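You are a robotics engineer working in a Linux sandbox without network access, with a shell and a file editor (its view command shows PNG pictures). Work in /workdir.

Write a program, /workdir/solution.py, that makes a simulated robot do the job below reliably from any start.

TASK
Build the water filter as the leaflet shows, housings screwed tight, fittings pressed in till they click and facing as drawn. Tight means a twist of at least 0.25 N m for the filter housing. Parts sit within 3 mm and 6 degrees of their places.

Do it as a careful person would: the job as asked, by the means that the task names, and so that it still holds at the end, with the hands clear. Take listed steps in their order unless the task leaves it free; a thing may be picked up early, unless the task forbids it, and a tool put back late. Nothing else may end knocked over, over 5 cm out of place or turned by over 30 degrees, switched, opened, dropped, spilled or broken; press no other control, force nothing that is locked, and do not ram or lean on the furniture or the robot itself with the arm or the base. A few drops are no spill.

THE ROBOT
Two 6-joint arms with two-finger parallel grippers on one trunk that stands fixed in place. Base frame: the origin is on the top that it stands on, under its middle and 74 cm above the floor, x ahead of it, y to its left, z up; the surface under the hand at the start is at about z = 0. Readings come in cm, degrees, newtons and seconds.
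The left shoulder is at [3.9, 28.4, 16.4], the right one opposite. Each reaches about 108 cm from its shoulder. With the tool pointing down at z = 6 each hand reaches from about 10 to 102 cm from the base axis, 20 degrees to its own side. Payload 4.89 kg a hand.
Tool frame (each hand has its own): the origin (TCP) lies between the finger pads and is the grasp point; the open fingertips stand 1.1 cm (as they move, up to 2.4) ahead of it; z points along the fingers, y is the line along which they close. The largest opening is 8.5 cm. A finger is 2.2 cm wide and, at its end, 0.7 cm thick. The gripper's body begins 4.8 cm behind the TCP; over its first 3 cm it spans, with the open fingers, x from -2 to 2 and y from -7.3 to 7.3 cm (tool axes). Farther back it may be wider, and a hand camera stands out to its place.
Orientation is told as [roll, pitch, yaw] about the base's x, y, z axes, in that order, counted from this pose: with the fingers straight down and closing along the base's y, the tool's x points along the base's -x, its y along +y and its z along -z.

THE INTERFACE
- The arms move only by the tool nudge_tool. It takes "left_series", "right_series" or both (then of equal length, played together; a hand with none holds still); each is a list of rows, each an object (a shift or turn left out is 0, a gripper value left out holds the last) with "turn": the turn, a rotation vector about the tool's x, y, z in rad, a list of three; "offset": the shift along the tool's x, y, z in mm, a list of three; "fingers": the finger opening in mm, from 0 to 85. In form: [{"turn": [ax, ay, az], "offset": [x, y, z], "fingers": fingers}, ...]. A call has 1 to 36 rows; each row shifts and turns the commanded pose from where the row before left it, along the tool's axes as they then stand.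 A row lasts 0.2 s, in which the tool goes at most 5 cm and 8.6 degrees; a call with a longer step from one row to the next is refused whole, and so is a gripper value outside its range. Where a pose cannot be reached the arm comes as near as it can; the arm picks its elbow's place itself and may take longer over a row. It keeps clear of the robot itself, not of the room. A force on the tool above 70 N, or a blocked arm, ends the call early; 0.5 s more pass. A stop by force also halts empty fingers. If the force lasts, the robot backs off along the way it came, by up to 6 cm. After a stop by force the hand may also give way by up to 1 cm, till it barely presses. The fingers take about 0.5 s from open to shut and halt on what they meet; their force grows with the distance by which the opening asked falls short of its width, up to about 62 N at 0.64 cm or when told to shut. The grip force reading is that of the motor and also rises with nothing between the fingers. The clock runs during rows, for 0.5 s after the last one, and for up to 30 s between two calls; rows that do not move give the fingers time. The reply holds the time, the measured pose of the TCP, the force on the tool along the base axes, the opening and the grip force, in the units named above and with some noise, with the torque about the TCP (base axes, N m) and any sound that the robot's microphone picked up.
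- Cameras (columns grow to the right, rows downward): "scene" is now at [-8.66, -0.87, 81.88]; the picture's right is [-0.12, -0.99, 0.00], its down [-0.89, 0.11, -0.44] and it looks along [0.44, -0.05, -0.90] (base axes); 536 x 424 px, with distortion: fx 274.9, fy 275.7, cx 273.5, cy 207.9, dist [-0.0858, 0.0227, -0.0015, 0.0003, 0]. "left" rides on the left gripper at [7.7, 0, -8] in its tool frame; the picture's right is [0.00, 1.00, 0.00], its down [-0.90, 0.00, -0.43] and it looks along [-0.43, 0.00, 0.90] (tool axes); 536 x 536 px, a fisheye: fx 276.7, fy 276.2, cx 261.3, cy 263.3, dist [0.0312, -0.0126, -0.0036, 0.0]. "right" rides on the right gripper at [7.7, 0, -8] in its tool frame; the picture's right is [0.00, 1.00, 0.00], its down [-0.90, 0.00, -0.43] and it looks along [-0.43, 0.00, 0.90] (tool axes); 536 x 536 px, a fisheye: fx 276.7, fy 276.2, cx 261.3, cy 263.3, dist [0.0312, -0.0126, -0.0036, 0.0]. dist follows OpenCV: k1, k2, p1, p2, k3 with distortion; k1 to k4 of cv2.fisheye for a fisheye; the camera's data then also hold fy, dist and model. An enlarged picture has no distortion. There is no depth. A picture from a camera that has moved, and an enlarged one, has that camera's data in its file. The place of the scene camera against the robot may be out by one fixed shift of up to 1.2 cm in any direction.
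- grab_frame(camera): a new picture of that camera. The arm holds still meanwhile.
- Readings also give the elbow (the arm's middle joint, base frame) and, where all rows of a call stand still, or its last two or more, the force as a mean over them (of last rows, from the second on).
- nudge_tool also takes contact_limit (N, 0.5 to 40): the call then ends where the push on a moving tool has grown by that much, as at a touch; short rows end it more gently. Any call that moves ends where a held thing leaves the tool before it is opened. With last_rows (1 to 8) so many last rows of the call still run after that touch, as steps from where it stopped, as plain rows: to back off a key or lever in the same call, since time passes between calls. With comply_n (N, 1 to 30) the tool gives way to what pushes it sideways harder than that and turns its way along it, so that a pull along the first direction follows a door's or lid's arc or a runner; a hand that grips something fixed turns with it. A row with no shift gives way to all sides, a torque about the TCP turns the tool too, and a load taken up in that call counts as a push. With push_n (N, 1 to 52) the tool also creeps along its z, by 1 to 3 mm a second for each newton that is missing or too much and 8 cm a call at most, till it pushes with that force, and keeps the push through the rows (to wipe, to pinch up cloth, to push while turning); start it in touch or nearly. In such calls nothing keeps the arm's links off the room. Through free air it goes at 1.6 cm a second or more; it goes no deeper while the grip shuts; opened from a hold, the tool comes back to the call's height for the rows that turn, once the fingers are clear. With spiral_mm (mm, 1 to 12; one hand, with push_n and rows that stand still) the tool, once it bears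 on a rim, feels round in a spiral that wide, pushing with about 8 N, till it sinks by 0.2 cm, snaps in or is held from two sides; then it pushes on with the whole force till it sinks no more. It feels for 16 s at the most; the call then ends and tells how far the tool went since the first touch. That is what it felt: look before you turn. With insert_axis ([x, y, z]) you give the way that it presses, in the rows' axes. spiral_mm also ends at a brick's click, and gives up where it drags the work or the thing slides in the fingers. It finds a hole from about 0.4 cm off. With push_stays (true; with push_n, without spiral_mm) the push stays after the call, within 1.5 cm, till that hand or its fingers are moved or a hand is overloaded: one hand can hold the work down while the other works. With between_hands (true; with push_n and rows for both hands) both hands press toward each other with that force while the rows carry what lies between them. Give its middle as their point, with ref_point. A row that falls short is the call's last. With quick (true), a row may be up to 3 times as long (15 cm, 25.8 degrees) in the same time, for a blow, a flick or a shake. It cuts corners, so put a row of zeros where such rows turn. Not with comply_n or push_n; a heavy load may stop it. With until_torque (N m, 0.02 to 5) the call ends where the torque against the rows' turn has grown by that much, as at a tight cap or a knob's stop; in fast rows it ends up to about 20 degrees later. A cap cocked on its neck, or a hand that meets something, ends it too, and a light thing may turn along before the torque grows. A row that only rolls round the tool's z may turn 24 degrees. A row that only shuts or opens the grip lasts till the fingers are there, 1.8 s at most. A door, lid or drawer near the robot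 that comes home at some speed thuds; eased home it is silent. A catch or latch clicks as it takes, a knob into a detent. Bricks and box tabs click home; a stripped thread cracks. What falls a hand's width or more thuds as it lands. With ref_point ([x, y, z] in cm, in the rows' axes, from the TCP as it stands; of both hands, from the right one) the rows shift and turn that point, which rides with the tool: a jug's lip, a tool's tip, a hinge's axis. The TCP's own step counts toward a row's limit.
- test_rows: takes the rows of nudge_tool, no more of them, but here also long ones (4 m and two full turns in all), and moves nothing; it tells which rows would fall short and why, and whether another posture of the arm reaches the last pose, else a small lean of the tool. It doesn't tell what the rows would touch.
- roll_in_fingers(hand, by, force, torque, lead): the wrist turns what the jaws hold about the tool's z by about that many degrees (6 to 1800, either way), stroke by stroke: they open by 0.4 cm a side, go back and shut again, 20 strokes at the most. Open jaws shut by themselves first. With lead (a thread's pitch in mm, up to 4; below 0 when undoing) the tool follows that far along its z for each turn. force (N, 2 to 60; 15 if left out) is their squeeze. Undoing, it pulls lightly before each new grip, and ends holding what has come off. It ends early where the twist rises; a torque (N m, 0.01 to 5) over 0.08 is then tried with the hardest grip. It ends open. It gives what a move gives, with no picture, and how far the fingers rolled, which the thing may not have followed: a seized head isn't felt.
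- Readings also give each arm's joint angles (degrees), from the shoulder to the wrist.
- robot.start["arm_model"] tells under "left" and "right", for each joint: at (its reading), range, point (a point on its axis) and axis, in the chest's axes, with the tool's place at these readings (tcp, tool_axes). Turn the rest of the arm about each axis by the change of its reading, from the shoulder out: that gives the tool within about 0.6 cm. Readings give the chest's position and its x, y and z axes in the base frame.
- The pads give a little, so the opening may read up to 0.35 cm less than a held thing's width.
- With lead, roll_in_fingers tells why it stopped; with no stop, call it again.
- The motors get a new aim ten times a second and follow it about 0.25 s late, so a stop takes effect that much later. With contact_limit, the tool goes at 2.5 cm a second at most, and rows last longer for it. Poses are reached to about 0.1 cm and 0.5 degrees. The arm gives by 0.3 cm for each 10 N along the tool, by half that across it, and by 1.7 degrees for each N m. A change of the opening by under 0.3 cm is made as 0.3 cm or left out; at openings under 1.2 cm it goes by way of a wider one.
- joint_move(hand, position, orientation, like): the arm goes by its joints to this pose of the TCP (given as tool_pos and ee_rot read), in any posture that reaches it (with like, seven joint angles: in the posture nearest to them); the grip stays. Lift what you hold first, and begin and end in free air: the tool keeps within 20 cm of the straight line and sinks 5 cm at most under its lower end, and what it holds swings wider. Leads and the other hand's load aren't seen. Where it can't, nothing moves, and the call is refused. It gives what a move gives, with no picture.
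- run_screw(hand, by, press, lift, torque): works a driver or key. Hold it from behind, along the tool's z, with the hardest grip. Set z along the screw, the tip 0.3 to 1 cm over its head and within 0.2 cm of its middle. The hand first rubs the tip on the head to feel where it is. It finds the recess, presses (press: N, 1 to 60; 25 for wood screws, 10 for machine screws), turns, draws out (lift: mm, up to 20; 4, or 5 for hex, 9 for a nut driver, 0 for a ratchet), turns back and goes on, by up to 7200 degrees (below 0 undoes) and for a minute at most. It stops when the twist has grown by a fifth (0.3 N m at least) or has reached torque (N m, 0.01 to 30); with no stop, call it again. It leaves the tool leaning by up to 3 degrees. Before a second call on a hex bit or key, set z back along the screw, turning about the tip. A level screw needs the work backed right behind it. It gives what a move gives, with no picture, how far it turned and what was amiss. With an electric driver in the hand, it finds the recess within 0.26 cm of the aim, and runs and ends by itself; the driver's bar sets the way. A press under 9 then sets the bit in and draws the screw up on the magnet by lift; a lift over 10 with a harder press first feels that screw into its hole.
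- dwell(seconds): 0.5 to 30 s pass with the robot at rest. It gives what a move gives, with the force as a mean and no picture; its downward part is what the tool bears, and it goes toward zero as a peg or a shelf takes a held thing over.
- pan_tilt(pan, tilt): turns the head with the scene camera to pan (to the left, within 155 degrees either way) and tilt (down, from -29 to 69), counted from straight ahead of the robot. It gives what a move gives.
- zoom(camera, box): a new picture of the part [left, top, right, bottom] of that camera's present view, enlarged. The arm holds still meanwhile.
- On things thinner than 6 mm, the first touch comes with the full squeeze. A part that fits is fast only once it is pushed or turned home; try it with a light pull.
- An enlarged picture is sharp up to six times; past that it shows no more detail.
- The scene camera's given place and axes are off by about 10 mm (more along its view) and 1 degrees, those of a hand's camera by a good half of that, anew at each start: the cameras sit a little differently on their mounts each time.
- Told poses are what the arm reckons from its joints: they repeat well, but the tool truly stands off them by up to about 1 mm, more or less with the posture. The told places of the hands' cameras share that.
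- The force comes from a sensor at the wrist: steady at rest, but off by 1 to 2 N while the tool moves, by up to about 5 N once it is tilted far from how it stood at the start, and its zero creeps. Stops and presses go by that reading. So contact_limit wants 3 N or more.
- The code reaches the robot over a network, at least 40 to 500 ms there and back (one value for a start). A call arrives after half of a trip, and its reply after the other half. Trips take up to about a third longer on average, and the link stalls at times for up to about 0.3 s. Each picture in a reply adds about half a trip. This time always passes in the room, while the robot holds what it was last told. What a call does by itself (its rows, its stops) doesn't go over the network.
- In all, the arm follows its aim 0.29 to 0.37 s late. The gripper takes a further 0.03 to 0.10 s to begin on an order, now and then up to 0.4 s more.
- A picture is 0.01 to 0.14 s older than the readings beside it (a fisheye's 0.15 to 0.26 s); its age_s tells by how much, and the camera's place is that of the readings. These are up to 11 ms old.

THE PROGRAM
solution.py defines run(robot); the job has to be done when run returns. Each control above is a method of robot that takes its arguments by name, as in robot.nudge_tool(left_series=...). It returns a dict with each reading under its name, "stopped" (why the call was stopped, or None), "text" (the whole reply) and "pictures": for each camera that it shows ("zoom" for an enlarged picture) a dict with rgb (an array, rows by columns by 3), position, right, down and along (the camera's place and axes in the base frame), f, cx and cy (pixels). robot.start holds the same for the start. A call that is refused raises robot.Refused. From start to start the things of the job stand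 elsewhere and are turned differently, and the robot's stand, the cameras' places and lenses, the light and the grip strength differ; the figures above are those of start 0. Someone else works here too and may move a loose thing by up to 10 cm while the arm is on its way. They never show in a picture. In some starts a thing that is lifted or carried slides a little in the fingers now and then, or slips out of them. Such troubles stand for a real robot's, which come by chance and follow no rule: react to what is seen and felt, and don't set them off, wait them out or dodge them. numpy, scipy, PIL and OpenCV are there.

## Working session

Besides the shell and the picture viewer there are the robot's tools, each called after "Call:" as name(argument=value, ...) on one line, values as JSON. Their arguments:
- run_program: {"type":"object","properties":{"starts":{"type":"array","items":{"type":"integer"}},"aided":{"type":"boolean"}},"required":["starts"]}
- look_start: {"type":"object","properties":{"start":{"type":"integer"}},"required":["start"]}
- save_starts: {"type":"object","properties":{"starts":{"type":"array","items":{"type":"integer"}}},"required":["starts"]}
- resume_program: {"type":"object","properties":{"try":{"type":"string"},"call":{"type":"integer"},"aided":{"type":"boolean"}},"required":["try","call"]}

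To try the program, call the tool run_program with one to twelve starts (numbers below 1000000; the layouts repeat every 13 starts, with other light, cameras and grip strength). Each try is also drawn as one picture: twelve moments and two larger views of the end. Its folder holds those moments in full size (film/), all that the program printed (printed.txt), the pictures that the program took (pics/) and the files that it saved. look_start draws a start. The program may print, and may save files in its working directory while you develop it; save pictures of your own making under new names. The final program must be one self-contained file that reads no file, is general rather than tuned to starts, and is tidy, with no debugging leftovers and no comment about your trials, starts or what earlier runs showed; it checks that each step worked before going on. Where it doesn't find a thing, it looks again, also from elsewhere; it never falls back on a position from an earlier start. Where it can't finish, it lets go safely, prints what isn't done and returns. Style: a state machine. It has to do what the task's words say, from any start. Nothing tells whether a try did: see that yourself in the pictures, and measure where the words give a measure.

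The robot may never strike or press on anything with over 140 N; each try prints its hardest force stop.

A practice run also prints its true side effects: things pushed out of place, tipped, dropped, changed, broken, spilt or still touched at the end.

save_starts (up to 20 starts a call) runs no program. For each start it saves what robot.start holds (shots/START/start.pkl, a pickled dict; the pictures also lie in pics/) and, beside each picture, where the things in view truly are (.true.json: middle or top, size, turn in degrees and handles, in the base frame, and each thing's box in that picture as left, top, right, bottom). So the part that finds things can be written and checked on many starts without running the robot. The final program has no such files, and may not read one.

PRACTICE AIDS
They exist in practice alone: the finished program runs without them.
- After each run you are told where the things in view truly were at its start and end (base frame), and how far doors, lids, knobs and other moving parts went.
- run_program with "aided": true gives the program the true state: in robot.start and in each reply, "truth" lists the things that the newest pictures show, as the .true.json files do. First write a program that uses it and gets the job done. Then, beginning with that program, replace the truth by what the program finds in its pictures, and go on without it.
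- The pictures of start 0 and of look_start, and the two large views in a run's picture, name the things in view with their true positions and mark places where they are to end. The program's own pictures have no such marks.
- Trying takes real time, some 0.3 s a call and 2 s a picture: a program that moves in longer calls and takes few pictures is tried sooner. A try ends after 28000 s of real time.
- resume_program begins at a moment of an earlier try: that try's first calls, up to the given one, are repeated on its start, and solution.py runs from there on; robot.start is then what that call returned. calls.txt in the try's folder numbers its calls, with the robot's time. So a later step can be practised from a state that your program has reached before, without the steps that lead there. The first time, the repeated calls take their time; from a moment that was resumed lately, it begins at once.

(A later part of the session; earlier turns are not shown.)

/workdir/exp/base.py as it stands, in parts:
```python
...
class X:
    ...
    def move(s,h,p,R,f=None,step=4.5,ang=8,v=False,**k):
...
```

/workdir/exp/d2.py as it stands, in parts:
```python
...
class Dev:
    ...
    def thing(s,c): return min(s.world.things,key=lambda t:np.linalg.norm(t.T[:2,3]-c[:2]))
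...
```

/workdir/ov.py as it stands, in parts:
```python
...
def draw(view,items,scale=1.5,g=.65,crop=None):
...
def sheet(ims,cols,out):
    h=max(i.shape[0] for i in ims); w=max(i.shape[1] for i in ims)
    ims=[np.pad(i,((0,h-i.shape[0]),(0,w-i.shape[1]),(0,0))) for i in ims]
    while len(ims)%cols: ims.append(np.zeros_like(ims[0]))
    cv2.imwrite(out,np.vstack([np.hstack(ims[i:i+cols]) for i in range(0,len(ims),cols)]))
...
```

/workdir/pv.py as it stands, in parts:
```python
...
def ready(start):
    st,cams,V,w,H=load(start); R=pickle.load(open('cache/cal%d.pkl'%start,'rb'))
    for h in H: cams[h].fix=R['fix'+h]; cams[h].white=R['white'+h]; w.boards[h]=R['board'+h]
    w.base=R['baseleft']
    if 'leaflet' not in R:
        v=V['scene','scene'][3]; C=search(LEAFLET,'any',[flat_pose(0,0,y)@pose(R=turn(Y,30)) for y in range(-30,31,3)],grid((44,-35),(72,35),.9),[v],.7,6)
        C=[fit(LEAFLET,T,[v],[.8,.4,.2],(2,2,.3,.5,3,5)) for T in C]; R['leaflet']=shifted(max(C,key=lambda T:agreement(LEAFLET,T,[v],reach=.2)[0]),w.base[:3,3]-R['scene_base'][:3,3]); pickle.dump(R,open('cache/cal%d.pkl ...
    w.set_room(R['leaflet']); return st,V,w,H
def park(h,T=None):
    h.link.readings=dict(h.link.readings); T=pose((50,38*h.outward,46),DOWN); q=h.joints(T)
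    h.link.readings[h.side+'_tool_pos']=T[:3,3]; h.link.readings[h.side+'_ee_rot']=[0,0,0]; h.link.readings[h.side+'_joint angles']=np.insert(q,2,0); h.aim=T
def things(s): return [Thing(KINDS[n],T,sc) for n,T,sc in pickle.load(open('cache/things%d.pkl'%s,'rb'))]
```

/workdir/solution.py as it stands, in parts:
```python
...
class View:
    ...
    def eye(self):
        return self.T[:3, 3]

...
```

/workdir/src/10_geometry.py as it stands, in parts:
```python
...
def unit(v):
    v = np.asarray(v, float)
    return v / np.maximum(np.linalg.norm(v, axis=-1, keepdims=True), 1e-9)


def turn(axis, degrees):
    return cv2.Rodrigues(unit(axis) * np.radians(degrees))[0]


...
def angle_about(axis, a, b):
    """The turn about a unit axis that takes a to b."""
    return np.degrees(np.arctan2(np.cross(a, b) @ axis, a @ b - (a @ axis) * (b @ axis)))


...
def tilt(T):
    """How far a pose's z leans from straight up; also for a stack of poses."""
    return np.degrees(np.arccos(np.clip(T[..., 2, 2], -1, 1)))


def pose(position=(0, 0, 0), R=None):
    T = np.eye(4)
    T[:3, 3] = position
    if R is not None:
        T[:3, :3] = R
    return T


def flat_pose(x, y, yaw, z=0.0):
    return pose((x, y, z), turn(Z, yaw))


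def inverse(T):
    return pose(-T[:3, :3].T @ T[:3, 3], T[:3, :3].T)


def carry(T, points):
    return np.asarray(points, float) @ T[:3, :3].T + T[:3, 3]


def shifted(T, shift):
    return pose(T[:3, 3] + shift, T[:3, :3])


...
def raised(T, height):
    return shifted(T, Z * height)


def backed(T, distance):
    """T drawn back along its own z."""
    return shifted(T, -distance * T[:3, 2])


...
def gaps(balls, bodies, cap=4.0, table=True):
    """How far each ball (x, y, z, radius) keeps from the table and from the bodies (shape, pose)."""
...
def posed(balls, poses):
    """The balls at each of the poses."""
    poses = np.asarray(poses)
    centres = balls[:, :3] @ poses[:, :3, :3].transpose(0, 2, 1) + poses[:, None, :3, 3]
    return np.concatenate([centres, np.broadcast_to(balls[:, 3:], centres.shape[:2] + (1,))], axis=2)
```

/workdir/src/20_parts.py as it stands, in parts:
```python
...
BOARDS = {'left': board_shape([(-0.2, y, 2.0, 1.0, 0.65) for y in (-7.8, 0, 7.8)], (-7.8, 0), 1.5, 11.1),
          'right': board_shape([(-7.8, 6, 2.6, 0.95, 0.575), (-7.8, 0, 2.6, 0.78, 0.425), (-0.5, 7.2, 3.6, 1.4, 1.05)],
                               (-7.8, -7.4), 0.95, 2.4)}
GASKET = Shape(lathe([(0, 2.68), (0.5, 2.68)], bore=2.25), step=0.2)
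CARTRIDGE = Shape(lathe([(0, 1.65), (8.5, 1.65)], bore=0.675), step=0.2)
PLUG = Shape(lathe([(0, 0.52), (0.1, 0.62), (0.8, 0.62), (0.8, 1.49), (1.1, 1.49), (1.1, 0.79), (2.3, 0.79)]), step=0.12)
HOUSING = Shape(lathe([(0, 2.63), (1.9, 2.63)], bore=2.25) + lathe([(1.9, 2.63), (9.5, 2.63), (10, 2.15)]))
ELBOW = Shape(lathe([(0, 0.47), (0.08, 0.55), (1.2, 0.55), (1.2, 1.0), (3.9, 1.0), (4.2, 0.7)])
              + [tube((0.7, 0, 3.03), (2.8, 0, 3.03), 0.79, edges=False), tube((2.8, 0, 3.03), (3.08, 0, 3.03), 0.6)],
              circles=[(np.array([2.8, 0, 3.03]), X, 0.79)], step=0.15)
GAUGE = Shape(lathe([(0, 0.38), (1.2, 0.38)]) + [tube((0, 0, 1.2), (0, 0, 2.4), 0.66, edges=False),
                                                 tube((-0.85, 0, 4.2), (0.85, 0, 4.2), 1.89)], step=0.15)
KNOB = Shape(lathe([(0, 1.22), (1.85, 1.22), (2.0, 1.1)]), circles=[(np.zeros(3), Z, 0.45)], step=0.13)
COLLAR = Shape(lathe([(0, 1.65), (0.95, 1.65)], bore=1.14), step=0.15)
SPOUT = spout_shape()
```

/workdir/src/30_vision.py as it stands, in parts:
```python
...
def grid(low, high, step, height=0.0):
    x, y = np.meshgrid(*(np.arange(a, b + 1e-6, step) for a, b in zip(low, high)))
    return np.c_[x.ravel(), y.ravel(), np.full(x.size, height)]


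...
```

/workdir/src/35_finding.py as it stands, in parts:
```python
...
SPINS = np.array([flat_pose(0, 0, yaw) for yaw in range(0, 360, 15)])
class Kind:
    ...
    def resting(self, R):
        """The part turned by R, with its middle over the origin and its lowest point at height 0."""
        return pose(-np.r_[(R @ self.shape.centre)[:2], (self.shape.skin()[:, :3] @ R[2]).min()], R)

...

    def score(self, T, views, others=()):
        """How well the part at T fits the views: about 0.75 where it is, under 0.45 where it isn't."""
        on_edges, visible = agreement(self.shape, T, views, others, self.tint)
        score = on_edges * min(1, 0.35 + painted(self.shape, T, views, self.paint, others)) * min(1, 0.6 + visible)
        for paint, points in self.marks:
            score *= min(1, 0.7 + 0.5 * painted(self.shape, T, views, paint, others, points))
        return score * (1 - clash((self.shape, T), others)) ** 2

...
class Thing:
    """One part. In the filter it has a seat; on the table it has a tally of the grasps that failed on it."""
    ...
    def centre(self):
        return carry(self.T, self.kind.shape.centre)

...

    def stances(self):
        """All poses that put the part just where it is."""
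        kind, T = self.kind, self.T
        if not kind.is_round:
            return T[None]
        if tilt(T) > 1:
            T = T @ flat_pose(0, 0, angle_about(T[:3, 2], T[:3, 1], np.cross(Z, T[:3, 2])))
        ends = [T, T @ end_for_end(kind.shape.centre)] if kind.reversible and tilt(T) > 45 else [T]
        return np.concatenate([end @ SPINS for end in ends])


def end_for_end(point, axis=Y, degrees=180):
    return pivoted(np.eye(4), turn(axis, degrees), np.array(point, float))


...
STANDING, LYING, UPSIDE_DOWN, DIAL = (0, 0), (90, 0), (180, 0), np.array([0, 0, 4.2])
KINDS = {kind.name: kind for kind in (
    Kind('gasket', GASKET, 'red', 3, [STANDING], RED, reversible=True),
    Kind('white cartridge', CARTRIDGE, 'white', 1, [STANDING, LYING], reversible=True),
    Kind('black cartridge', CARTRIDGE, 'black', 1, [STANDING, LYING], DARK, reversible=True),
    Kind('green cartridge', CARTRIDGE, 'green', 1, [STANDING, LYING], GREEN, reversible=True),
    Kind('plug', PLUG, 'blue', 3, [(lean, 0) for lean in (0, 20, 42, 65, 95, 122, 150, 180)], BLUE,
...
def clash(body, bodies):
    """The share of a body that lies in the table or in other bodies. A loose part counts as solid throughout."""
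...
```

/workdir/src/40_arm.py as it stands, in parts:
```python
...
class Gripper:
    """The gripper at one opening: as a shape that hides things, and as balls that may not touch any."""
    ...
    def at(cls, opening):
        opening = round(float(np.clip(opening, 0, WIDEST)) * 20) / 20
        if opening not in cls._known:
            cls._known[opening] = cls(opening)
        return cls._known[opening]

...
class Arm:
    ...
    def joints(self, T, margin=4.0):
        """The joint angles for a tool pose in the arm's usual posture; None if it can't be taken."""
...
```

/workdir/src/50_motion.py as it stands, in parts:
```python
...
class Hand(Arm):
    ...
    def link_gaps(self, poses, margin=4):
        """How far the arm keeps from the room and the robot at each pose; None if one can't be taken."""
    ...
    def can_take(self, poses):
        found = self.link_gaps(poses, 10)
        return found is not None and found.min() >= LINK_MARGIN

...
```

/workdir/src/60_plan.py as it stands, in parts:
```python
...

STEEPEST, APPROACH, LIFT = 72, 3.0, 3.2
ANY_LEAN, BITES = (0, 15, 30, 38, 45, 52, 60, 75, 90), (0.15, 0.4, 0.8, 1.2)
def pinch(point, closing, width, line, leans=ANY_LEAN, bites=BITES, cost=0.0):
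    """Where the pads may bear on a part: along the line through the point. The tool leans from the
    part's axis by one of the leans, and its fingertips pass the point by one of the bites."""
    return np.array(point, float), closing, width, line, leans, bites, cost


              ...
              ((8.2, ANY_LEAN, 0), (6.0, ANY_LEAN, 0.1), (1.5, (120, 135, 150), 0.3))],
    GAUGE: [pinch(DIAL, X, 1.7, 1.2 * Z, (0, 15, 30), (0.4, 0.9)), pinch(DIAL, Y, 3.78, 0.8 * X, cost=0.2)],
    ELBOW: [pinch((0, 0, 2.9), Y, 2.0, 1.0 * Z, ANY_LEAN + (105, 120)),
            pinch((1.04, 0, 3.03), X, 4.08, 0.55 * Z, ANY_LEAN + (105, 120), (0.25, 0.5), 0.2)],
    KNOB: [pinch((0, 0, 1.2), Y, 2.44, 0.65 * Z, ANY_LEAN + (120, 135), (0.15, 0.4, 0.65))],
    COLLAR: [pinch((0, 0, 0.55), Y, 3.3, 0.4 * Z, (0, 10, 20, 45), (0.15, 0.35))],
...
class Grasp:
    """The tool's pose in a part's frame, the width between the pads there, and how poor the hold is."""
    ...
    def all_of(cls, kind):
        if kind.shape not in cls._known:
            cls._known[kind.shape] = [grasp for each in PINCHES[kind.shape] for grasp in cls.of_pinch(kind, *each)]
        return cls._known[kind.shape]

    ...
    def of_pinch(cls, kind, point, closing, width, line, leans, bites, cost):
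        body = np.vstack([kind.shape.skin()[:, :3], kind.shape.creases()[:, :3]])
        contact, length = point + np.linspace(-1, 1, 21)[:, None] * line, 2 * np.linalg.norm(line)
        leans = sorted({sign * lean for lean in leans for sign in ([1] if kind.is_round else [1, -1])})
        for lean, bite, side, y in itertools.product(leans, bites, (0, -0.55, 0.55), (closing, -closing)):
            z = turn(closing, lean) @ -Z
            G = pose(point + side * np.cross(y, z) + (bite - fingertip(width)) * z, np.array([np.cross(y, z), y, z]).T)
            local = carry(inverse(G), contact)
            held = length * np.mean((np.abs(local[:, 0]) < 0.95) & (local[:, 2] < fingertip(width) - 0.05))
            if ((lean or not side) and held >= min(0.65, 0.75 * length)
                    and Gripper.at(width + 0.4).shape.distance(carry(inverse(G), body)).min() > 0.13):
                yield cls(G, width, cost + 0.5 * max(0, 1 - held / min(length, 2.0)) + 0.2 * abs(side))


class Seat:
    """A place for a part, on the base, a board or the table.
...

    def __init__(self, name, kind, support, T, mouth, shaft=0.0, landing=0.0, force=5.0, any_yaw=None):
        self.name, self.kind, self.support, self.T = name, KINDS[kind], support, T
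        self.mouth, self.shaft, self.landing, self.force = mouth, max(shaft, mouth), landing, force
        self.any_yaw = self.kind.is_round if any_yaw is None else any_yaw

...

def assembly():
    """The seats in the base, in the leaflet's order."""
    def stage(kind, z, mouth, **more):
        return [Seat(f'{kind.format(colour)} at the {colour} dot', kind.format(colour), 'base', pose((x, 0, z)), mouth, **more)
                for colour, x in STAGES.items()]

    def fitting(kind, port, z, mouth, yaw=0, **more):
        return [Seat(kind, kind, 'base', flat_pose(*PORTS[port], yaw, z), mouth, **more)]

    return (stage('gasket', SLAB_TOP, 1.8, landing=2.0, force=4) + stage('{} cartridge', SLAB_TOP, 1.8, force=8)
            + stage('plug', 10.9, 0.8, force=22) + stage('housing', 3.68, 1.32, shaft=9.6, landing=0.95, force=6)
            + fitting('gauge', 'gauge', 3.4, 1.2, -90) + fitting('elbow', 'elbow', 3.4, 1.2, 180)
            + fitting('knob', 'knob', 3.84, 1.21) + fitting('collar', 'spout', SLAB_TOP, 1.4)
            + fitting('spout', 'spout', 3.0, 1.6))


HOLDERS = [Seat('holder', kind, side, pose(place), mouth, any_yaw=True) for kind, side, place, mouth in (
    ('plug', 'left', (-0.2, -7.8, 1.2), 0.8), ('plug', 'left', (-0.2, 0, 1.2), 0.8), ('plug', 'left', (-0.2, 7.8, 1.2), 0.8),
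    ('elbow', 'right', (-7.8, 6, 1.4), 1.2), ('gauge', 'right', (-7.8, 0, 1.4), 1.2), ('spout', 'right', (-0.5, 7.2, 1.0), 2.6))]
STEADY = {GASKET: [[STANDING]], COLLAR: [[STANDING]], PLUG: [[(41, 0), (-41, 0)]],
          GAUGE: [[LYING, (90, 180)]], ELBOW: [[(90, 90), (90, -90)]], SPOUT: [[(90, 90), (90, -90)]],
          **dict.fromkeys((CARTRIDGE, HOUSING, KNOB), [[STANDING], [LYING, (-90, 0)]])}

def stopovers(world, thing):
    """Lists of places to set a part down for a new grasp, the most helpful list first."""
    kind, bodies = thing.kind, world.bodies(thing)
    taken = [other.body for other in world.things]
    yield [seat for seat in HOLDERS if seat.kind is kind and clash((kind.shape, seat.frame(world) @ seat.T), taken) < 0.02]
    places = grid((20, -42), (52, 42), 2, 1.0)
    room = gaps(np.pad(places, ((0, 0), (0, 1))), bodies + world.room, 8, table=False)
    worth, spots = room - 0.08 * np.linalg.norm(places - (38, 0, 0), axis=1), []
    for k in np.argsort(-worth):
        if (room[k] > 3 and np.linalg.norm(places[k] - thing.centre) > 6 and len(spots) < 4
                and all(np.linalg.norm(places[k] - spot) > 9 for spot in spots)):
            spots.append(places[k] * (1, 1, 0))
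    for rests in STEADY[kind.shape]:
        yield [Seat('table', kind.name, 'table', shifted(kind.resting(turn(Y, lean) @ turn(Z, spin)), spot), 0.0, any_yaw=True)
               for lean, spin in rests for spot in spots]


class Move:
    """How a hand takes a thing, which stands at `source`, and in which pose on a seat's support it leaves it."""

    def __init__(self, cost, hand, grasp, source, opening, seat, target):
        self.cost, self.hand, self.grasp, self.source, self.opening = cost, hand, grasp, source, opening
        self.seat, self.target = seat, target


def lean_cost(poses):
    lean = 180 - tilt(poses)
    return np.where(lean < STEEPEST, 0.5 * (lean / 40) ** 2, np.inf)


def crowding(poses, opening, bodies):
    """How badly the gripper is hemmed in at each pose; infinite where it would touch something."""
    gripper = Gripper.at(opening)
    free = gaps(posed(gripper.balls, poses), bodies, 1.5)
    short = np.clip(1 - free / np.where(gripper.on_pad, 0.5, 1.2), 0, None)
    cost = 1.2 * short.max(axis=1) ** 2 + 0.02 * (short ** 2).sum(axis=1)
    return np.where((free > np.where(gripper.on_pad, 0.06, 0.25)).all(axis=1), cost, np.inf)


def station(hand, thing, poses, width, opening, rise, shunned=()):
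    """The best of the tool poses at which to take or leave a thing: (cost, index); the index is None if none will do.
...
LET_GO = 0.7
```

```bash
cd /workdir && export OMP_NUM_THREADS=1 OPENBLAS_NUM_THREADS=1 && python3 - <<'EOF'
p='src/60_plan.py'; s=open(p).read()
a=s.index("def stopovers(world, thing):")
s=s[:a]+'''def stopovers(world, thing):
    """Seats in which a part may be set down for a new grasp: free holders, and roomy places on the table."""
    kind, bodies = thing.kind, world.bodies(thing)
    taken = [other.body for other in world.things if other is not thing]
    seats = [seat for seat in HOLDERS if seat.kind is kind and clash((kind.shape, seat.frame(world) @ seat.T), taken) < 0.02]
    places = grid((22, -42), (52, 42), 2, 1.0)
    room = gaps(np.pad(places, ((0, 0), (0, 1))), bodies + world.room, 9, table=False)
    worth, spots = room - 0.08 * np.linalg.norm(places - (40, 0, 0), axis=1), []
    for k in np.argsort(-worth):
        if room[k] > kind.shape.size + 0.5 and len(spots) < 4 and all(np.linalg.norm(places[k] - spot) > 11 for spot in spots):
            spots.append(places[k] * (1, 1, 0))
    return seats + [Seat('table', kind.name, 'table', shifted(kind.resting(turn(Y, lean) @ turn(Z, spin)), spot), 0.0,
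                         any_yaw=True, cost=cost) for lean, spin, cost in STEADY[kind.shape] for spot in spots]


class Move:
    """How a hand takes a thing, which stands at `source`, and in which pose on a seat's support it leaves it."""

    def __init__(self, cost, hand, grasp, source, opening, seat, target):
        self.cost, self.hand, self.grasp, self.source, self.opening = cost, hand, grasp, source, opening
        self.seat, self.target = seat, target


def lean_cost(downward):
    """What it costs to lean the tool, from the downward share of its axis."""
    lean = np.degrees(np.arccos(np.clip(downward, -1, 1)))
    return np.where(lean < STEEPEST, 0.5 * (lean / 40) ** 2, np.inf)


def crowding(poses, opening, bodies):
    """How badly the gripper is hemmed in at each pose; infinite where it would touch something."""
    gripper = Gripper.at(opening)
    free = gaps(posed(gripper.balls, poses), bodies, 1.5)
    short = np.clip(1 - free / np.where(gripper.on_pad, 0.5, 1.2), 0, None)
    cost = 1.2 * short.max(axis=1) ** 2 + 0.02 * (short ** 2).sum(axis=1)
    return np.where((free > np.where(gripper.on_pad, 0.06, 0.25)).all(axis=1), cost, np.inf)


def station(hand, thing, poses, width, spare, rise, shunned=()):
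    """The best of the tool poses at which to take or leave a thing: (cost, index); the index is None if none will do.

    The hand comes or goes along its own axis when open by `spare`, and straight up by `rise` when shut."""
    bodies = hand.world.bodies(thing) + hand.world.room
    cost = lean_cost(-poses[:, 2, 2]) + 0.0008 * np.degrees(np.arccos(np.clip(poses[:, :3, 0] @ hand.aim[:3, 0], -1, 1)))
    for P in shunned:
        cost = cost + 1.5 * (np.abs(poses[:, :3, :3] - P[:3, :3]).max(axis=(1, 2)) < 0.45)
    for k in np.flatnonzero(np.isfinite(cost)):
        cost[k] += np.inf if hand.joints(poses[k]) is None else 0
    worst = np.zeros(len(poses))
    for more, back, up in ((spare, 0, 0), (0, 0, 0), (spare, APPROACH / 2, 0), (spare, APPROACH, 0),
                           (0, 0, rise / 3), (0, 0, 2 * rise / 3), (0, 0, rise)):
        left = np.flatnonzero(np.isfinite(cost + worst))
        if len(left):
            moved = [raised(backed(P, back), up) for P in poses[left]]
            worst[left] = np.maximum(worst[left], crowding(moved, width + more, bodies))
    for k in np.argsort(cost + worst):
        if not np.isfinite(cost[k] + worst[k]):
            break
        if hand.can_take([poses[k], backed(poses[k], APPROACH), raised(poses[k], rise)]):
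            return cost[k] + worst[k], k
    return np.inf, None


class Planner:
    """Finds the cheapest chain of up to three moves that brings a thing to one of the goal seats.

    A table holds the cost of every hold (hand, grasp) at every stop (seat, stances); stop 0 is where
    the thing is. It starts with guesses, and only the entries on the best chain are worked out."""

    def __init__(self, holds, thing, goals, seats=()):
        self.holds, self.thing, self.world = holds, thing, holds[0][0].world
        self.stops = [(None, thing.kind.stances(thing.T))]
        self.stops += [(seat, seat.frame(self.world) @ thing.kind.stances(T)) for seat in [*goals, *seats] for T in seat.poses()]
        self.is_goal = np.array([seat in goals for seat, _ in self.stops])
        self.fees = np.array([seat.cost if seat else np.inf for seat, _ in self.stops])
        axes = np.array([grasp.G[:3, 2] for _, grasp in holds])
        self.table = np.array([lean_cost(-stances[:, 2, :3] @ axes.T).min(axis=0) for _, stances in self.stops]).T + GUESS
        self.dues = np.array([grasp.cost + MOVE_COST + 0.3 * (hand.outward * thing.centre[1] < 0) for hand, grasp in holds])
        self.worked = {}

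    def best_chain(self):
        """The cost of the chain that looks best, and its entries (hold, stop), two for each move."""
        onward, layers = np.where(self.is_goal, self.fees, np.inf), []
        for _ in range(3):
            holding = (self.table + onward).min(axis=1) + self.dues
            layers.append((onward, holding))
            onward = np.where(self.is_goal, 0, (self.table + holding[:, None]).min(axis=0)) + self.fees
        chain, stop = [], 0
        for onward, holding in reversed(layers):
            if not self.is_goal[stop]:
                hold = (self.table[:, stop] + holding).argmin()
                chain += [(hold, stop), (hold, (self.table[hold] + onward).argmin())]
                stop = chain[-1][1]
        return (self.table[:, 0] + layers[-1][1]).min(), chain

    def work_out(self, hold, stop):
        (hand, grasp), (seat, stances) = self.holds[hold], self.stops[stop]
        rise, landing = (seat.shaft - seat.landing + 1.5, seat.landing) if seat else (LIFT, 0)
        best = (np.inf, None, None)
        for spare, penalty in [(LET_GO, 0)] if self.is_goal[stop] else [(1.6, 0), (LET_GO, 0.3)]:
            if best[0] > self.table[hold, stop] - GUESS + penalty:
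                cost, index = station(hand, self.thing, pose(Z * landing) @ stances @ grasp.G, grasp.width, spare, rise,
                                      () if seat else self.thing.failed)
                best = min(best, (cost + penalty, index, spare), key=lambda entry: entry[0])
        self.table[hold, stop], self.worked[hold, stop] = best[0], best[1:]

    def first_move(self, dearest=np.inf):
        """The first move of the best chain, or None if there is no chain that costs less than `dearest`."""
        for _ in range(4000):
            cost, chain = self.best_chain()
            if cost >= dearest:
                break
            guessed = [entry for entry in chain[:1] + chain[::-1] if entry not in self.worked]
            if not guessed:
                (hand, grasp), (seat, targets) = self.holds[chain[0][0]], self.stops[chain[1][1]]
                (source, spare), (target, _) = self.worked[chain[0]], self.worked[chain[1]]
                self.chain = chain
                return Move(cost, hand, grasp, self.stops[0][1][source], grasp.width + spare, seat,
                            inverse(seat.frame(self.world)) @ targets[target])
            self.work_out(*guessed[0])
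        return None
'''
s=s.replace("STEEPEST, APPROACH, LIFT = 72, 3.0, 3.2","STEEPEST, APPROACH, LIFT, LET_GO = 72, 3.0, 3.2, 0.7\nMOVE_COST, GUESS = 1.0, 0.2")
a=s.index("STEADY = {"); b=s.index("def stopovers")
s=s[:a]+'''STEADY = {  # how a part may be left on the table: (tilt, spin, cost)
    GASKET: [(0, 0, 0)], COLLAR: [(0, 0, 0)], PLUG: [(41, 0, 0.2)],
    **dict.fromkeys((CARTRIDGE, HOUSING, KNOB), [(0, 0, 0), (90, 0, 0.8)]),
    GAUGE: [(90, 0, 0), (90, 180, 0)], ELBOW: [(90, 90, 0), (90, -90, 0)], SPOUT: [(90, 90, 0), (90, -90, 0)]}


'''+s[b:]
a=s.index("    def __init__(self, name, kind, support"); b=s.index("def assembly")
s=s[:a]+'''    def __init__(self, name, kind, support, T, mouth, shaft=0.0, landing=0.0, force=5.0, any_yaw=False, cost=0.0):
        self.name, self.kind, self.support, self.T = name, KINDS[kind], support, T
        self.mouth, self.shaft, self.landing, self.force = mouth, max(shaft, mouth), landing, force
        self.any_yaw, self.cost = any_yaw, cost

    def frame(self, world):
        return {'base': world.base, 'table': np.eye(4), **world.boards}[self.support]

    def poses(self):
        """The poses on the support, differing in more than a round part's spin, that put a part in this seat."""
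        if not self.any_yaw or (self.kind.is_round and tilt(self.T) < 1):
            return self.T[None]
        middle = pose(self.T[:3, 3] if tilt(self.T) < 1 else carry(self.T, self.kind.shape.centre))
        return middle @ SPINS[::2] @ inverse(middle) @ self.T


'''+s[b:]
s=s.replace("z = turn(closing, lean) @ -Z","z = turn(closing, lean) @ unit(np.cross(closing, np.cross(closing, Z)) if closing[2] < 1 else -X)")
s=s.replace('''pinch(DIAL, Y, 3.78, 0.8 * X, cost=0.2)],''','''pinch(DIAL, Y, 3.78, 0.8 * X, cost=0.2),
            *(pinch(DIAL, turn(X, slant) @ Y, 3.78, 0.8 * X, (45, 60, 75, 90), (0.15, 0.6), 0.4) for slant in (-50, -25, 25, 50))],''')
s=s.replace('''(0.25, 0.5), 0.2)],
    KNOB''','''(0.25, 0.5), 0.2),
            pinch((0, 0, 1.5), X, 2.0, 0.3 * Z, (60, 75, 90, 105, 120), (0.3, 0.6), 0.4),
            pinch((2.2, 0, 3.03), Z, 1.58, 0.6 * X, (45, 60, 75, 90), (0.3, 0.6), 0.4),
            pinch((0, 0, 2.1), Z, 4.2, 0.4 * Y, (45, 60, 75, 90, 105, 120, 135), (0.3, 0.6), 0.4)],
    KNOB''')
s=s.replace("(-0.5, 7.2, 1.0)","(-0.5, 6.8, 1.0)")
open(p,'w').write(s)

p='src/20_parts.py'; s=open(p).read(); s=s.replace("(-0.5, 7.2, 3.6","(-0.5, 6.8, 3.6"); open(p,'w').write(s)
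p='src/35_finding.py'; s=open(p).read()
a=s.index("\n    def stances(self):"); b=s.index("\n\ndef end_for_end")
s=s[:a]+s[b:]
s=s.replace('''    def score(self, T, views, others=()):''','''    def stances(self, T):
        """All poses that put the part just where T puts it."""
        if not self.is_round:
            return T[None]
        if tilt(T) > 1:
            T = T @ flat_pose(0, 0, angle_about(T[:3, 2], T[:3, 1], np.cross(Z, T[:3, 2])))
        ends = [T, T @ end_for_end(self.shape.centre)] if self.reversible and tilt(T) > 45 else [T]
        return np.concatenate([end @ SPINS for end in ends])

    def score(self, T, views, others=()):''')
open(p,'w').write(s)
p='src/50_motion.py'; s=open(p).read(); s=s.replace("found = self.link_gaps(poses, 10)","found = self.link_gaps(poses, 5)"); open(p,'w').write(s)
EOF
cat > t12.py <<'EOF'
# offline: simulate the whole assembly with the planner
from pv import *
def show_move(m): 
    P=m.source@m.grasp.G; Q=m.seat.frame(m.hand.world)@m.target@m.grasp.G
    return '%s c%.1f %d/%d g%d z%.1f w%.1f>%s'%(m.hand.side[0],m.cost,180-tilt(P),180-tilt(Q),m.grasp.lean,m.grasp.G[2,3],m.grasp.width,m.seat.name if m.seat.support!='base' else '')
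for s in [int(a) for a in sys.argv[1:]]:
    st,V,w,H=ready(s); w.things=things(s)
    for h in H.values(): park(h)
    print('==',s,s%13,flush=True)
    for seat in assembly():
        t0=time.time(); line=''; worst=0; n=0
        for attempt in range(4):
            free=[t for t in w.things if t.kind is seat.kind and not t.seat]
            if not free: line+=' none'; break
            best=None
            for t in free:
                pl=Planner([(h,g) for h in H.values() for g in Grasp.all_of(t.kind)],t,[seat],stopovers(w,t)); m=pl.first_move(best[0].cost if best else np.inf); n+=len(pl.worked)
                if m: best=m,t
            if not best: line+=' STUCK'; worst=9; t=free[0]; t.T=w.base@seat.T; t.seat=seat; break
            m,t=best; worst=max(worst,m.cost); line+=' [%d] '%tilt(t.T)+show_move(m); t.T=m.seat.frame(w)@m.target
            if m.seat is seat: t.seat=seat; break
        if worst>2.55 or time.time()-t0>6: print('  %-8s %.0fs n%d%s'%(seat.kind.name[:8],time.time()-t0,n,line),flush=True)
EOF
timeout 550 python3 t12.py 13 14 15 16; tail -n 9 cache/o0.txt
```

```text
== 13 0
  gauge    2s n612 STUCK
  elbow    6s n1233 [91] r c6.1 4/0 g90 z2.1 w4.2>table [90] r c4.2 45/45 g45 z4.1 w4.1>holder [0] r c1.5 0/0 g0 z4.5 w2.0>
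== 14 1
  housing  1s n140 [104] r c2.9 44/59 g59 z8.8 w5.3>
  housing  11s n927 [89] r c4.6 30/0 g89 z8.2 w5.3>table [90] r c2.4 45/44 g45 z9.1 w5.3>
  housing  7s n471 [89] r c4.6 15/0 g89 z8.2 w5.3>table [90] r c2.4 45/44 g45 z9.1 w5.3>
  gauge    7s n1719 [90] r c5.8 0/0 g89 z4.8 w3.8>table [90] r c4.0 45/62 g62 z4.9 w3.8>
  elbow    8s n1767 [93] r c6.3 6/0 g89 z3.6 w4.1>table [90] r c4.5 45/44 g45 z4.1 w4.1>holder [0] l c1.8 0/0 g0 z4.5 w2.0>
== 15 2
  housing  4s n345 [89] r c3.1 32/59 g59 z5.9 w5.3>
  gauge    2s n494 [90] r c4.6 45/44 g45 z5.3 w3.8>holder [0] r c1.1 0/0 g0 z5.7 w1.7>
  knob     1s n42 [95] r c2.8 43/51 g52 z2.6 w2.4>
== 16 3
  housing  4s n403 [89] r c3.2 41/59 g59 z6.1 w5.3>
  elbow    7s n1497 [88] l c6.4 17/14 g105 z3.0 w4.1>table [90] r c4.2 45/44 g45 z4.1 w4.1>holder [0] r c1.5 0/0 g0 z4.5 w2.0>
13 74s gre90 whi90 plu88 plu86 bla81 col79 gas76 plu75 gas75 spo75? kno76? gas75 hou66 gau66 hou66 elb60(BAD 0.5/1) hou57 MISSING []
14 77s plu92 bla91 whi91 plu89 plu88 kno88? col88 gre87 hou85 gas85 gas85 gas84 gau80 spo79? hou77 hou76 elb56(BAD 0.9/-29) MISSING []
21 81s plu92 gre90 plu89 elb89 whi88 bla87 col86 gas85 gas85 plu84 hou84 spo83? kno84? gas81 gau74 hou73 hou70 MISSING []
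24 76s whi90 gre90 plu89 plu88 plu88 bla87 kno85? col83 gas81 elb79 spo79? gas79 gas77 hou76 hou74 hou71 gau68 MISSING []
25 77s bla93 whi92 plu91 plu91 plu90 gre90 kno88? elb83 col83 gas81 spo80? gau82 gas79 gas79 hou77 hou76 hou74 MISSING []
15 80s bla91 plu87 plu87 plu86 kno86? whi85 gre84 col79 spo78? gas78 elb77 gas77 gau76 gas75 hou70 hou67 hou67 MISSING []
16 74s plu90 plu89 bla87 whi86 plu84 gau83 hou81 col81 kno81? spo80? gre78 gas77 gas76 hou76 gas75 hou75 elb74 MISSING []
17 71s whi94 plu93 plu93 plu90 gre87 bla86 elb86 kno84? gas83 gas83 gas83 col82? gau81 spo77 hou75 hou72 hou73 MISSING []
18 74s bla95 plu90 plu90 plu90 gre89 whi88 gas83 col82 spo82? gas80 gas80 gau80 elb78 kno78? hou76 hou75 hou73 MISSING []
```

```bash
cd /workdir && export OMP_NUM_THREADS=1 OPENBLAS_NUM_THREADS=1; timeout 550 python3 t12.py 17 18 19 20 21 22 23 24 25; tail -n 5 cache/o0.txt
```

```text
== 17 4
  black ca 8s n435 [89] l c3.3 32/60 g59 z8.3 w3.3>
  housing  10s n831 [90] r c2.7 30/60 g59 z6.6 w5.3>
  housing  4s n281 [79] r c2.8 33/60 g59 z9.0 w5.3>
  gauge    2s n589 [89] r c4.8 44/50 g50 z5.2 w3.8>holder [0] r c1.2 0/0 g0 z5.7 w1.7>
  elbow    2s n285 [87] r c4.9 42/45 g45 z4.1 w4.1>holder [0] r c1.4 0/0 g0 z4.5 w2.0>
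== 18 5
  housing  4s n319 [89] r c3.0 32/60 g59 z6.1 w5.3>
  gauge    1s n502 [90] r c4.5 44/50 g50 z5.2 w3.8>holder [0] r c1.0 0/0 g0 z5.7 w1.7>
  elbow    10s n1918 [89] r c6.4 8/14 g90 z2.1 w4.2>table [90] r c4.5 45/44 g45 z4.1 w4.1>holder [0] r c1.5 0/0 g0 z4.5 w2.0>
== 19 6
  gauge    10s n2265 [90] r c5.1 2/0 g89 z4.8 w3.8>table [90] l c3.4 45/50 g50 z5.2 w3.8>
  elbow    11s n1812 [89] r c6.1 6/0 g89 z3.0 w4.1>table [90] r c4.8 45/45 g45 z4.1 w4.1>holder [0] r c1.7 0/0 g0 z5.2 w2.0>
== 20 7
  plug     15s n1091 [121] l c5.1 21/64 g105 z0.9 w3.0>table [41] r c1.5 26/15 g14 z3.9 w1.6>
  gauge    5s n1010 [89] r c5.4 14/14 g80 z4.9 w3.8>table [90] r c3.1 45/45 g45 z5.3 w3.8>
  elbow    5s n1065 [88] r c6.0 4/0 g89 z3.6 w4.1>table [90] r c4.2 45/45 g45 z4.1 w4.1>holder [0] r c1.5 0/0 g0 z4.5 w2.0>
== 21 8
  housing  2s n141 [90] r c2.9 33/59 g59 z6.8 w5.3>
  gauge    2s n612 STUCK
  elbow    7s n971 [88] r c5.9 13/14 g74 z3.5 w4.1>table [90] r c4.5 45/44 g45 z4.1 w4.1>holder [0] r c1.6 15/15 g14 z4.5 w2.0>
== 22 9
  housing  10s n902 [90] l c3.5 41/59 g59 z6.1 w5.3>
  housing  2s n83 [89] r c2.7 33/59 g59 z8.6 w5.3>
  gauge    2s n535 [91] r c4.6 46/50 g50 z5.2 w3.8>holder [0] r c1.1 0/0 g0 z5.7 w1.7>
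  elbow    1s n436 STUCK
== 23 10
  black ca 1s n31 [89] l c2.6 38/51 g52 z6.4 w3.3>
  housing  4s n462 [99] r c4.6 9/0 g89 z8.2 w5.3>table [90] r c2.4 45/45 g45 z9.1 w5.3>
  gauge    3s n647 [89] r c5.2 46/62 g62 z4.9 w3.8>holder [0] r c1.0 0/0 g0 z5.7 w1.7>
  elbow    4s n998 [88] l c6.5 10/14 g90 z2.1 w4.2>table [90] r c4.2 45/45 g45 z4.1 w4.1>holder [0] r c1.4 0/0 g0 z4.5 w2.0>
== 24 11
  gauge    17s n2619 [0] r c6.3 62/62 g62 z5.4 w3.8>holder [0] r c1.2 0/0 g0 z5.7 w1.7>
== 25 12
  gauge    2s n612 STUCK
  elbow    6s n1385 [87] r c6.1 5/0 g90 z3.0 w1.6>table [90] r c4.5 30/59 g59 z3.6 w4.1>holder [0] r c1.5 0/0 g0 z4.5 w2.0>
19 76s bla91 plu88 whi85 plu88 gre84 plu89 kno83? col80 gas79 gas78 gas77 spo75? elb75 hou75 gau75 hou73 hou72 MISSING []
20 71s plu91 bla89 whi89 plu89 plu88 col87 elb86 gre85 kno84? gas84 gas84 gas83 spo81? hou79 gau77 hou76 hou78 MISSING []
22 72s bla93 whi93 plu93 plu89 gre88 kno85? plu85 col85 gas84 gas84 gau83 gas83 spo82? hou82 hou76 elb75 hou70 MISSING []
23 77s plu90 whi89 plu88 gre87 plu87 bla84 kno84? gas82 gas81 elb80 gas80 spo79? col77 hou77 gau76 hou72 hou71 MISSING []
27 82s plu91 gre91 plu91 whi86 plu91 kno86? hou85 gas84 bla84 spo83? gas83 col82 gau81 gas81 hou78 hou77 elb67(BAD 0.4/-22) MISSING []
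```

```bash
cd /workdir && export OMP_NUM_THREADS=1 OPENBLAS_NUM_THREADS=1 && cat > t13.py <<'EOF'
from pv import *
ims=[]
for s,n in ((13,'gauge'),(21,'gauge'),(25,'gauge'),(22,'elbow')):
    st,V,w,H=ready(s); A=assembly()
    for h in H.values(): park(h)
    loose=[t for t in things(s) if t.kind.name in('gauge','elbow','knob','collar','spout')]; t=[t for t in loose if t.kind.name==n][0]
    seat=[a for a in A if a.name==n][0]
    for gone in ([],['spout'],['gauge','elbow'],['spout','gauge','elbow']):
        w.things=[Thing(a.kind,w.base@a.T,1) for a in A[:12]]+[o for o in loose if o is t or o.kind.name not in gone]
        pl=Planner([(h,g) for h in H.values() for g in Grasp.all_of(t.kind)],t,[seat],stopovers(w,t)); m=pl.first_move()
        print(s,gone,m and (round(m.cost,1),m.grasp.width,round(m.grasp.lean),m.seat.name),flush=True)
    ims+=[draw(v,[o.body for o in loose],crop=(t.centre,20,380)) for v in V['right','zone'][:2]]
sheet(ims,4,'v/a.png')
EOF
python3 t13.py 2>&1 | sed 's/np.float64//g;s/array//g' | cut -c1-1500
```

```text
13 [] None
13 ['spout'] ((4.9), 3.78, 90, 'table')
13 ['gauge', 'elbow'] None
13 ['spout', 'gauge', 'elbow'] ((4.9), 3.78, 90, 'table')
21 [] None
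21 ['spout'] None
21 ['gauge', 'elbow'] None
21 ['spout', 'gauge', 'elbow'] None
25 [] None
25 ['spout'] None
25 ['gauge', 'elbow'] None
25 ['spout', 'gauge', 'elbow'] None
22 [] None
22 ['spout'] ((6.3), 4.08, 90, 'table')
22 ['gauge', 'elbow'] None
22 ['spout', 'gauge', 'elbow'] ((6.3), 4.08, 90, 'table')
```

View /workdir/v/a.png

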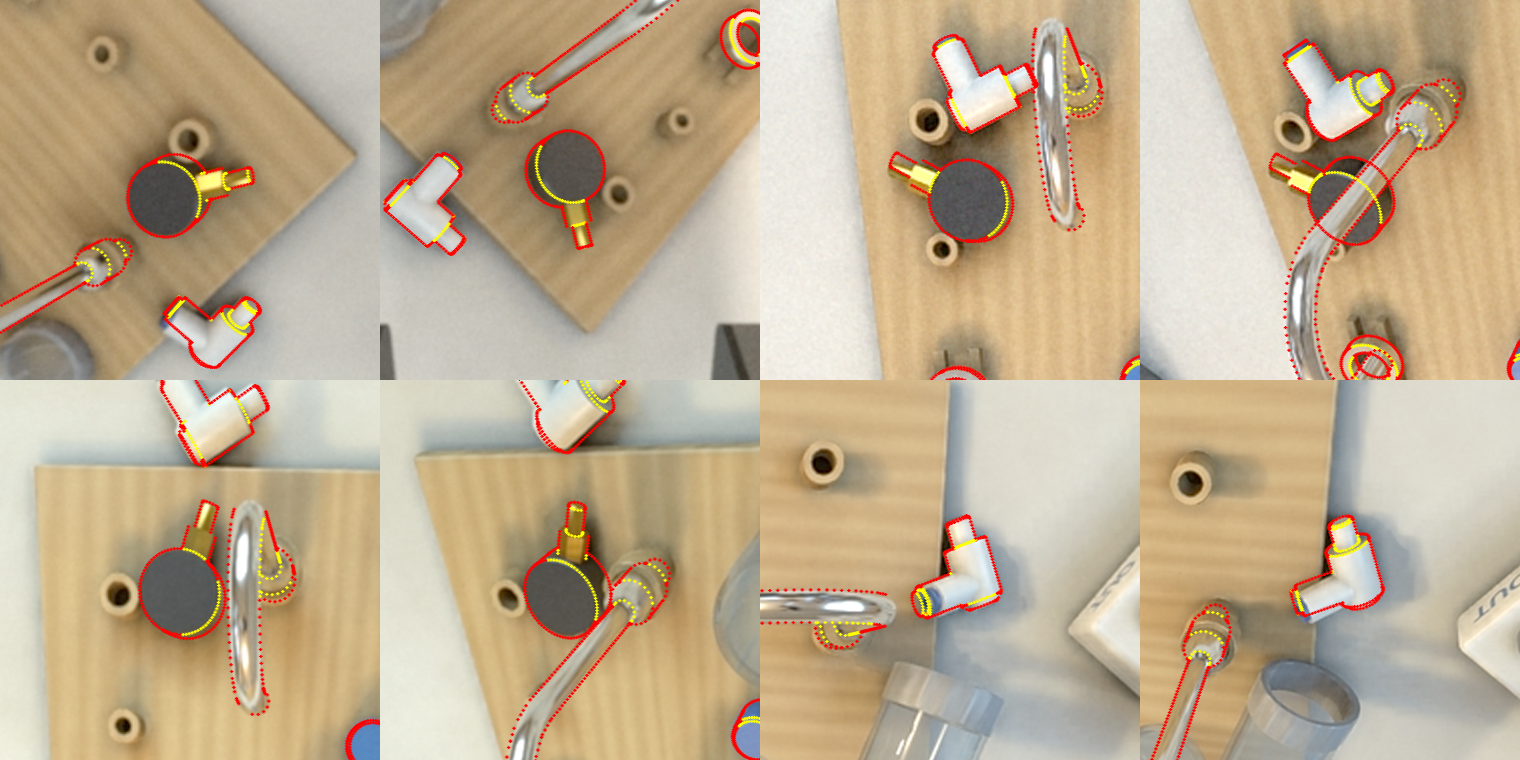

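```bash
cd /workdir && export OMP_NUM_THREADS=1 OPENBLAS_NUM_THREADS=1 && python3 - <<'EOF'
p='src/60_plan.py'; s=open(p).read()
s=s.replace('''(0.15, 0.6), 0.4) for slant in (-50, -25, 25, 50))],''','''(0.15, 0.6), 0.4) for slant in (-50, -25, 25, 50)),
            pinch((0, 0, 3.05), Z, 6.09, 0.3 * Y, (0, 15, 30, 45, 135, 150, 165, 180), (0.3, 0.55), 0.5),
            pinch((0, 0, 1.15), Y, 1.32, 0.6 * Z, (60, 75, 90, 105, 120), (0.3, 0.55), 0.6)],''')
open(p,'w').write(s)
EOF
cat > t13.py <<'EOF'
from pv import *
ims=[]
for s,n in ((13,'gauge'),(21,'gauge'),(25,'gauge'),(22,'elbow')):
    st,V,w,H=ready(s); A=assembly()
    for h in H.values(): park(h)
    loose=[t for t in things(s) if t.kind.name in('gauge','elbow','knob','collar','spout')]; t=[t for t in loose if t.kind.name==n][0]
    seat=[a for a in A if a.name==n][0]
    w.things=[Thing(a.kind,w.base@a.T,1) for a in A[:12]]+loose
    pl=Planner([(h,g) for h in H.values() for g in Grasp.all_of(t.kind)],t,[seat],stopovers(w,t)); m=pl.first_move()
    print(s,m and (round(m.cost,1),m.grasp.width,round(m.grasp.lean),m.seat.name),[(pl.holds[h][1].width,round(pl.table[h,0],1)) for h,k in pl.worked if k==0 and pl.table[h,0]<9],flush=True)
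    if not m:
        for g in Grasp.all_of(t.kind):
            P=t.T@g.G
            if g.width in(4.2,1.58) and tilt(P)>140:
                gr=Gripper.at(g.width+.7); f=gaps(posed(gr.balls,[P]),w.bodies(t))[0]; k=f.argmin(); print('  ',g.width,round(180-tilt(P)),f.min().round(2),gr.balls[k].round(1),carry(inverse(w.boards['right'])@P,gr.balls[k,:3]).round(1))
EOF
python3 t13.py 2>&1 | sed 's/np.float64//g;s/array//g' | cut -c1-600 | head -50
```

```text
13 ((5.7), 6.09, 90, 'table') [(6.09, (0.9)), (6.09, (0.8)), (6.09, (1.4)), (6.09, (1.4)), (6.09, (0.9)), (6.09, (0.8)), (6.09, (1.4)), (6.09, (1.4)), (6.09, (0.9)), (6.09, (0.8)), (6.09, (1.4)), (6.09, (1.4)), (6.09, (0.9)), (6.09, (0.8)), (6.09, (1.4)), (6.09, (1.4))]
21 ((5.8), 6.09, 90, 'table') [(6.09, (0.4)), (6.09, (0.4)), (6.09, (0.4)), (6.09, (0.4)), (6.09, (0.4)), (6.09, (0.4)), (6.09, (0.4)), (6.09, (0.4))]
25 ((6.3), 6.09, 90, 'table') [(6.09, (0.2)), (6.09, (0.9))]
22 None []
   1.58 7 -0.09 [ 1.1 -1.8  2.4  0. ] [-3.8 11.5  0.9]
   1.58 7 -0.27 [  8.2   0.9 -10.2   2. ] [-0.3  4.6 14.6]
   1.58 7 -0.39 [ 1.1 -1.8  2.4  0. ] [-3.8 11.5  0.6]
   1.58 7 -0.39 [-1.1  1.8  2.4  0. ] [-3.8 11.5  0.6]
   1.58 8 -1.72 [  0.    0.  -13.5   4. ] [-1.   9.1 16.7]
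   1.58 8 -1.72 [  0.    0.  -13.5   4. ] [-1.   9.1 16.7]
   1.58 8 -1.79 [  0.    0.  -13.5   4. ] [-1.   9.1 16.4]
   1.58 8 -1.79 [  0.    0.  -13.5   4. ] [-1.   9.1 16.4]
   1.58 23 -3.64 [  0.    0.  -13.5   4. ] [ 0.2  5.9 15.6]
   1.58 23 -3.64 [  0.    0.  -13.5   4. ] [ 0.2  5.9 15.6]
   1.58 23 -3.24 [  0.   0. -16.   4.] [ 0.7  4.5 17.7]
   1.58 23 -3.24 [  0.   0. -16.   4.] [ 0.7  4.5 17.7]
   1.58 23 -3.33 [  0.   0. -16.   4.] [ 0.7  4.7 17.4]
   1.58 23 -3.33 [  0.   0. -16.   4.] [ 0.7  4.7 17.4]
   1.58 38 -2.05 [  0.   0. -16.   4.] [ 2.   1.2 15.5]
   1.58 38 -2.05 [  0.   0. -16.   4.] [ 2.   1.2 15.5]
   1.58 38 -2.0 [  0.    0.  -13.5   4. ] [ 1.6  2.3 13.2]
   1.58 38 -2.18 [  0.   0. -16.   4.] [ 1.8  1.6 15.9]
   1.58 38 -2.18 [  0.   0. -16.   4.] [ 1.8  1.6 15.9]
   1.58 38 -2.0 [  0.    0.  -13.5   4. ] [ 1.6  2.3 13.2]
   1.58 38 -1.96 [  0.   0. -16.   4.] [ 2.1  1.  15. ]
   1.58 38 -1.96 [  0.   0. -16.   4.] [ 2.1  1.  15. ]
   4.2 37 -0.97 [  8.2   0.9 -10.2   2. ] [-7.7 26.7  5.8]
   4.2 37 -0.55 [  0.   0. -16.   4.] [-7.5 23.4 15.3]
   4.2 37 -0.98 [  8.2   0.9 -10.2   2. ] [-7.5 26.3  6.1]
   4.2 37 -0.93 [  0.   0. -16.   4.] [-7.6 23.9 15. ]
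   4.2 37 -0.93 [  0.   0. -16.   4.] [-7.6 23.9 15. ]
   4.2 37 -0.16 [  0.   0. -16.   4.] [-7.3 23.  15.7]
   4.2 37 -0.98 [  8.2   0.9 -10.2   2. ] [-7.6 26.5  5.5]
   4.2 37 -0.62 [  0.   0. -16.   4.] [-7.4 23.3 15.1]
   4.2 37 -0.97 [  8.2   0.9 -10.2   2. ] [-7.4 26.1  5.9]
   4.2 37 -0.99 [  0.   0. -16.   4.] [-7.6 23.7 14.8]
   4.2 37 -0.99 [  0.   0. -16.   4.] [-7.6 23.7 14.8]
   4.2 37 -0.22 [  0.   0. -16.   4.] [-7.2 22.9 15.4]
   4.2 22 -0.7 [  8.2   0.9 -10.2   2. ] [-7.1 25.1  9.2]
   4.2 22 -0.07 [0.4 3.2 2.1 0. ] [-6.4 11.9  0.9]
   4.2 22 -0.49 [  8.2   0.9 -10.2   2. ] [-6.9 24.6  9.4]
   4.2 22 0.0 [1.1 3.2 2.1 0. ] [-6.3 11.8  1. ]
   4.2 22 -0.85 [  8.2   0.9 -10.2   2. ] [-7.3 25.5  9. ]
   4.2 22 0.08 [-0.4  3.2  2.1  0. ] [-6.4 12.1  0.9]
   4.2 22 -0.66 [  8.2   0.9 -10.2   2. ] [-7.  25.   8.9]
   4.2 22 -0.19 [0.4 3.2 2.1 0. ] [-6.3 11.8  0.7]
   4.2 22 -0.43 [  8.2   0.9 -10.2   2. ] [-6.9 24.5  9.1]
   4.2 22 -0.28 [1.1 3.2 2.1 0. ] [-6.3 11.7  0.7]
   4.2 22 -0.83 [  8.2   0.9 -10.2   2. ] [-7.2 25.4  8.7]
   4.2 22 -0.14 [0.4 3.2 2.1 0. ] [-6.1 11.3  0.9]
```

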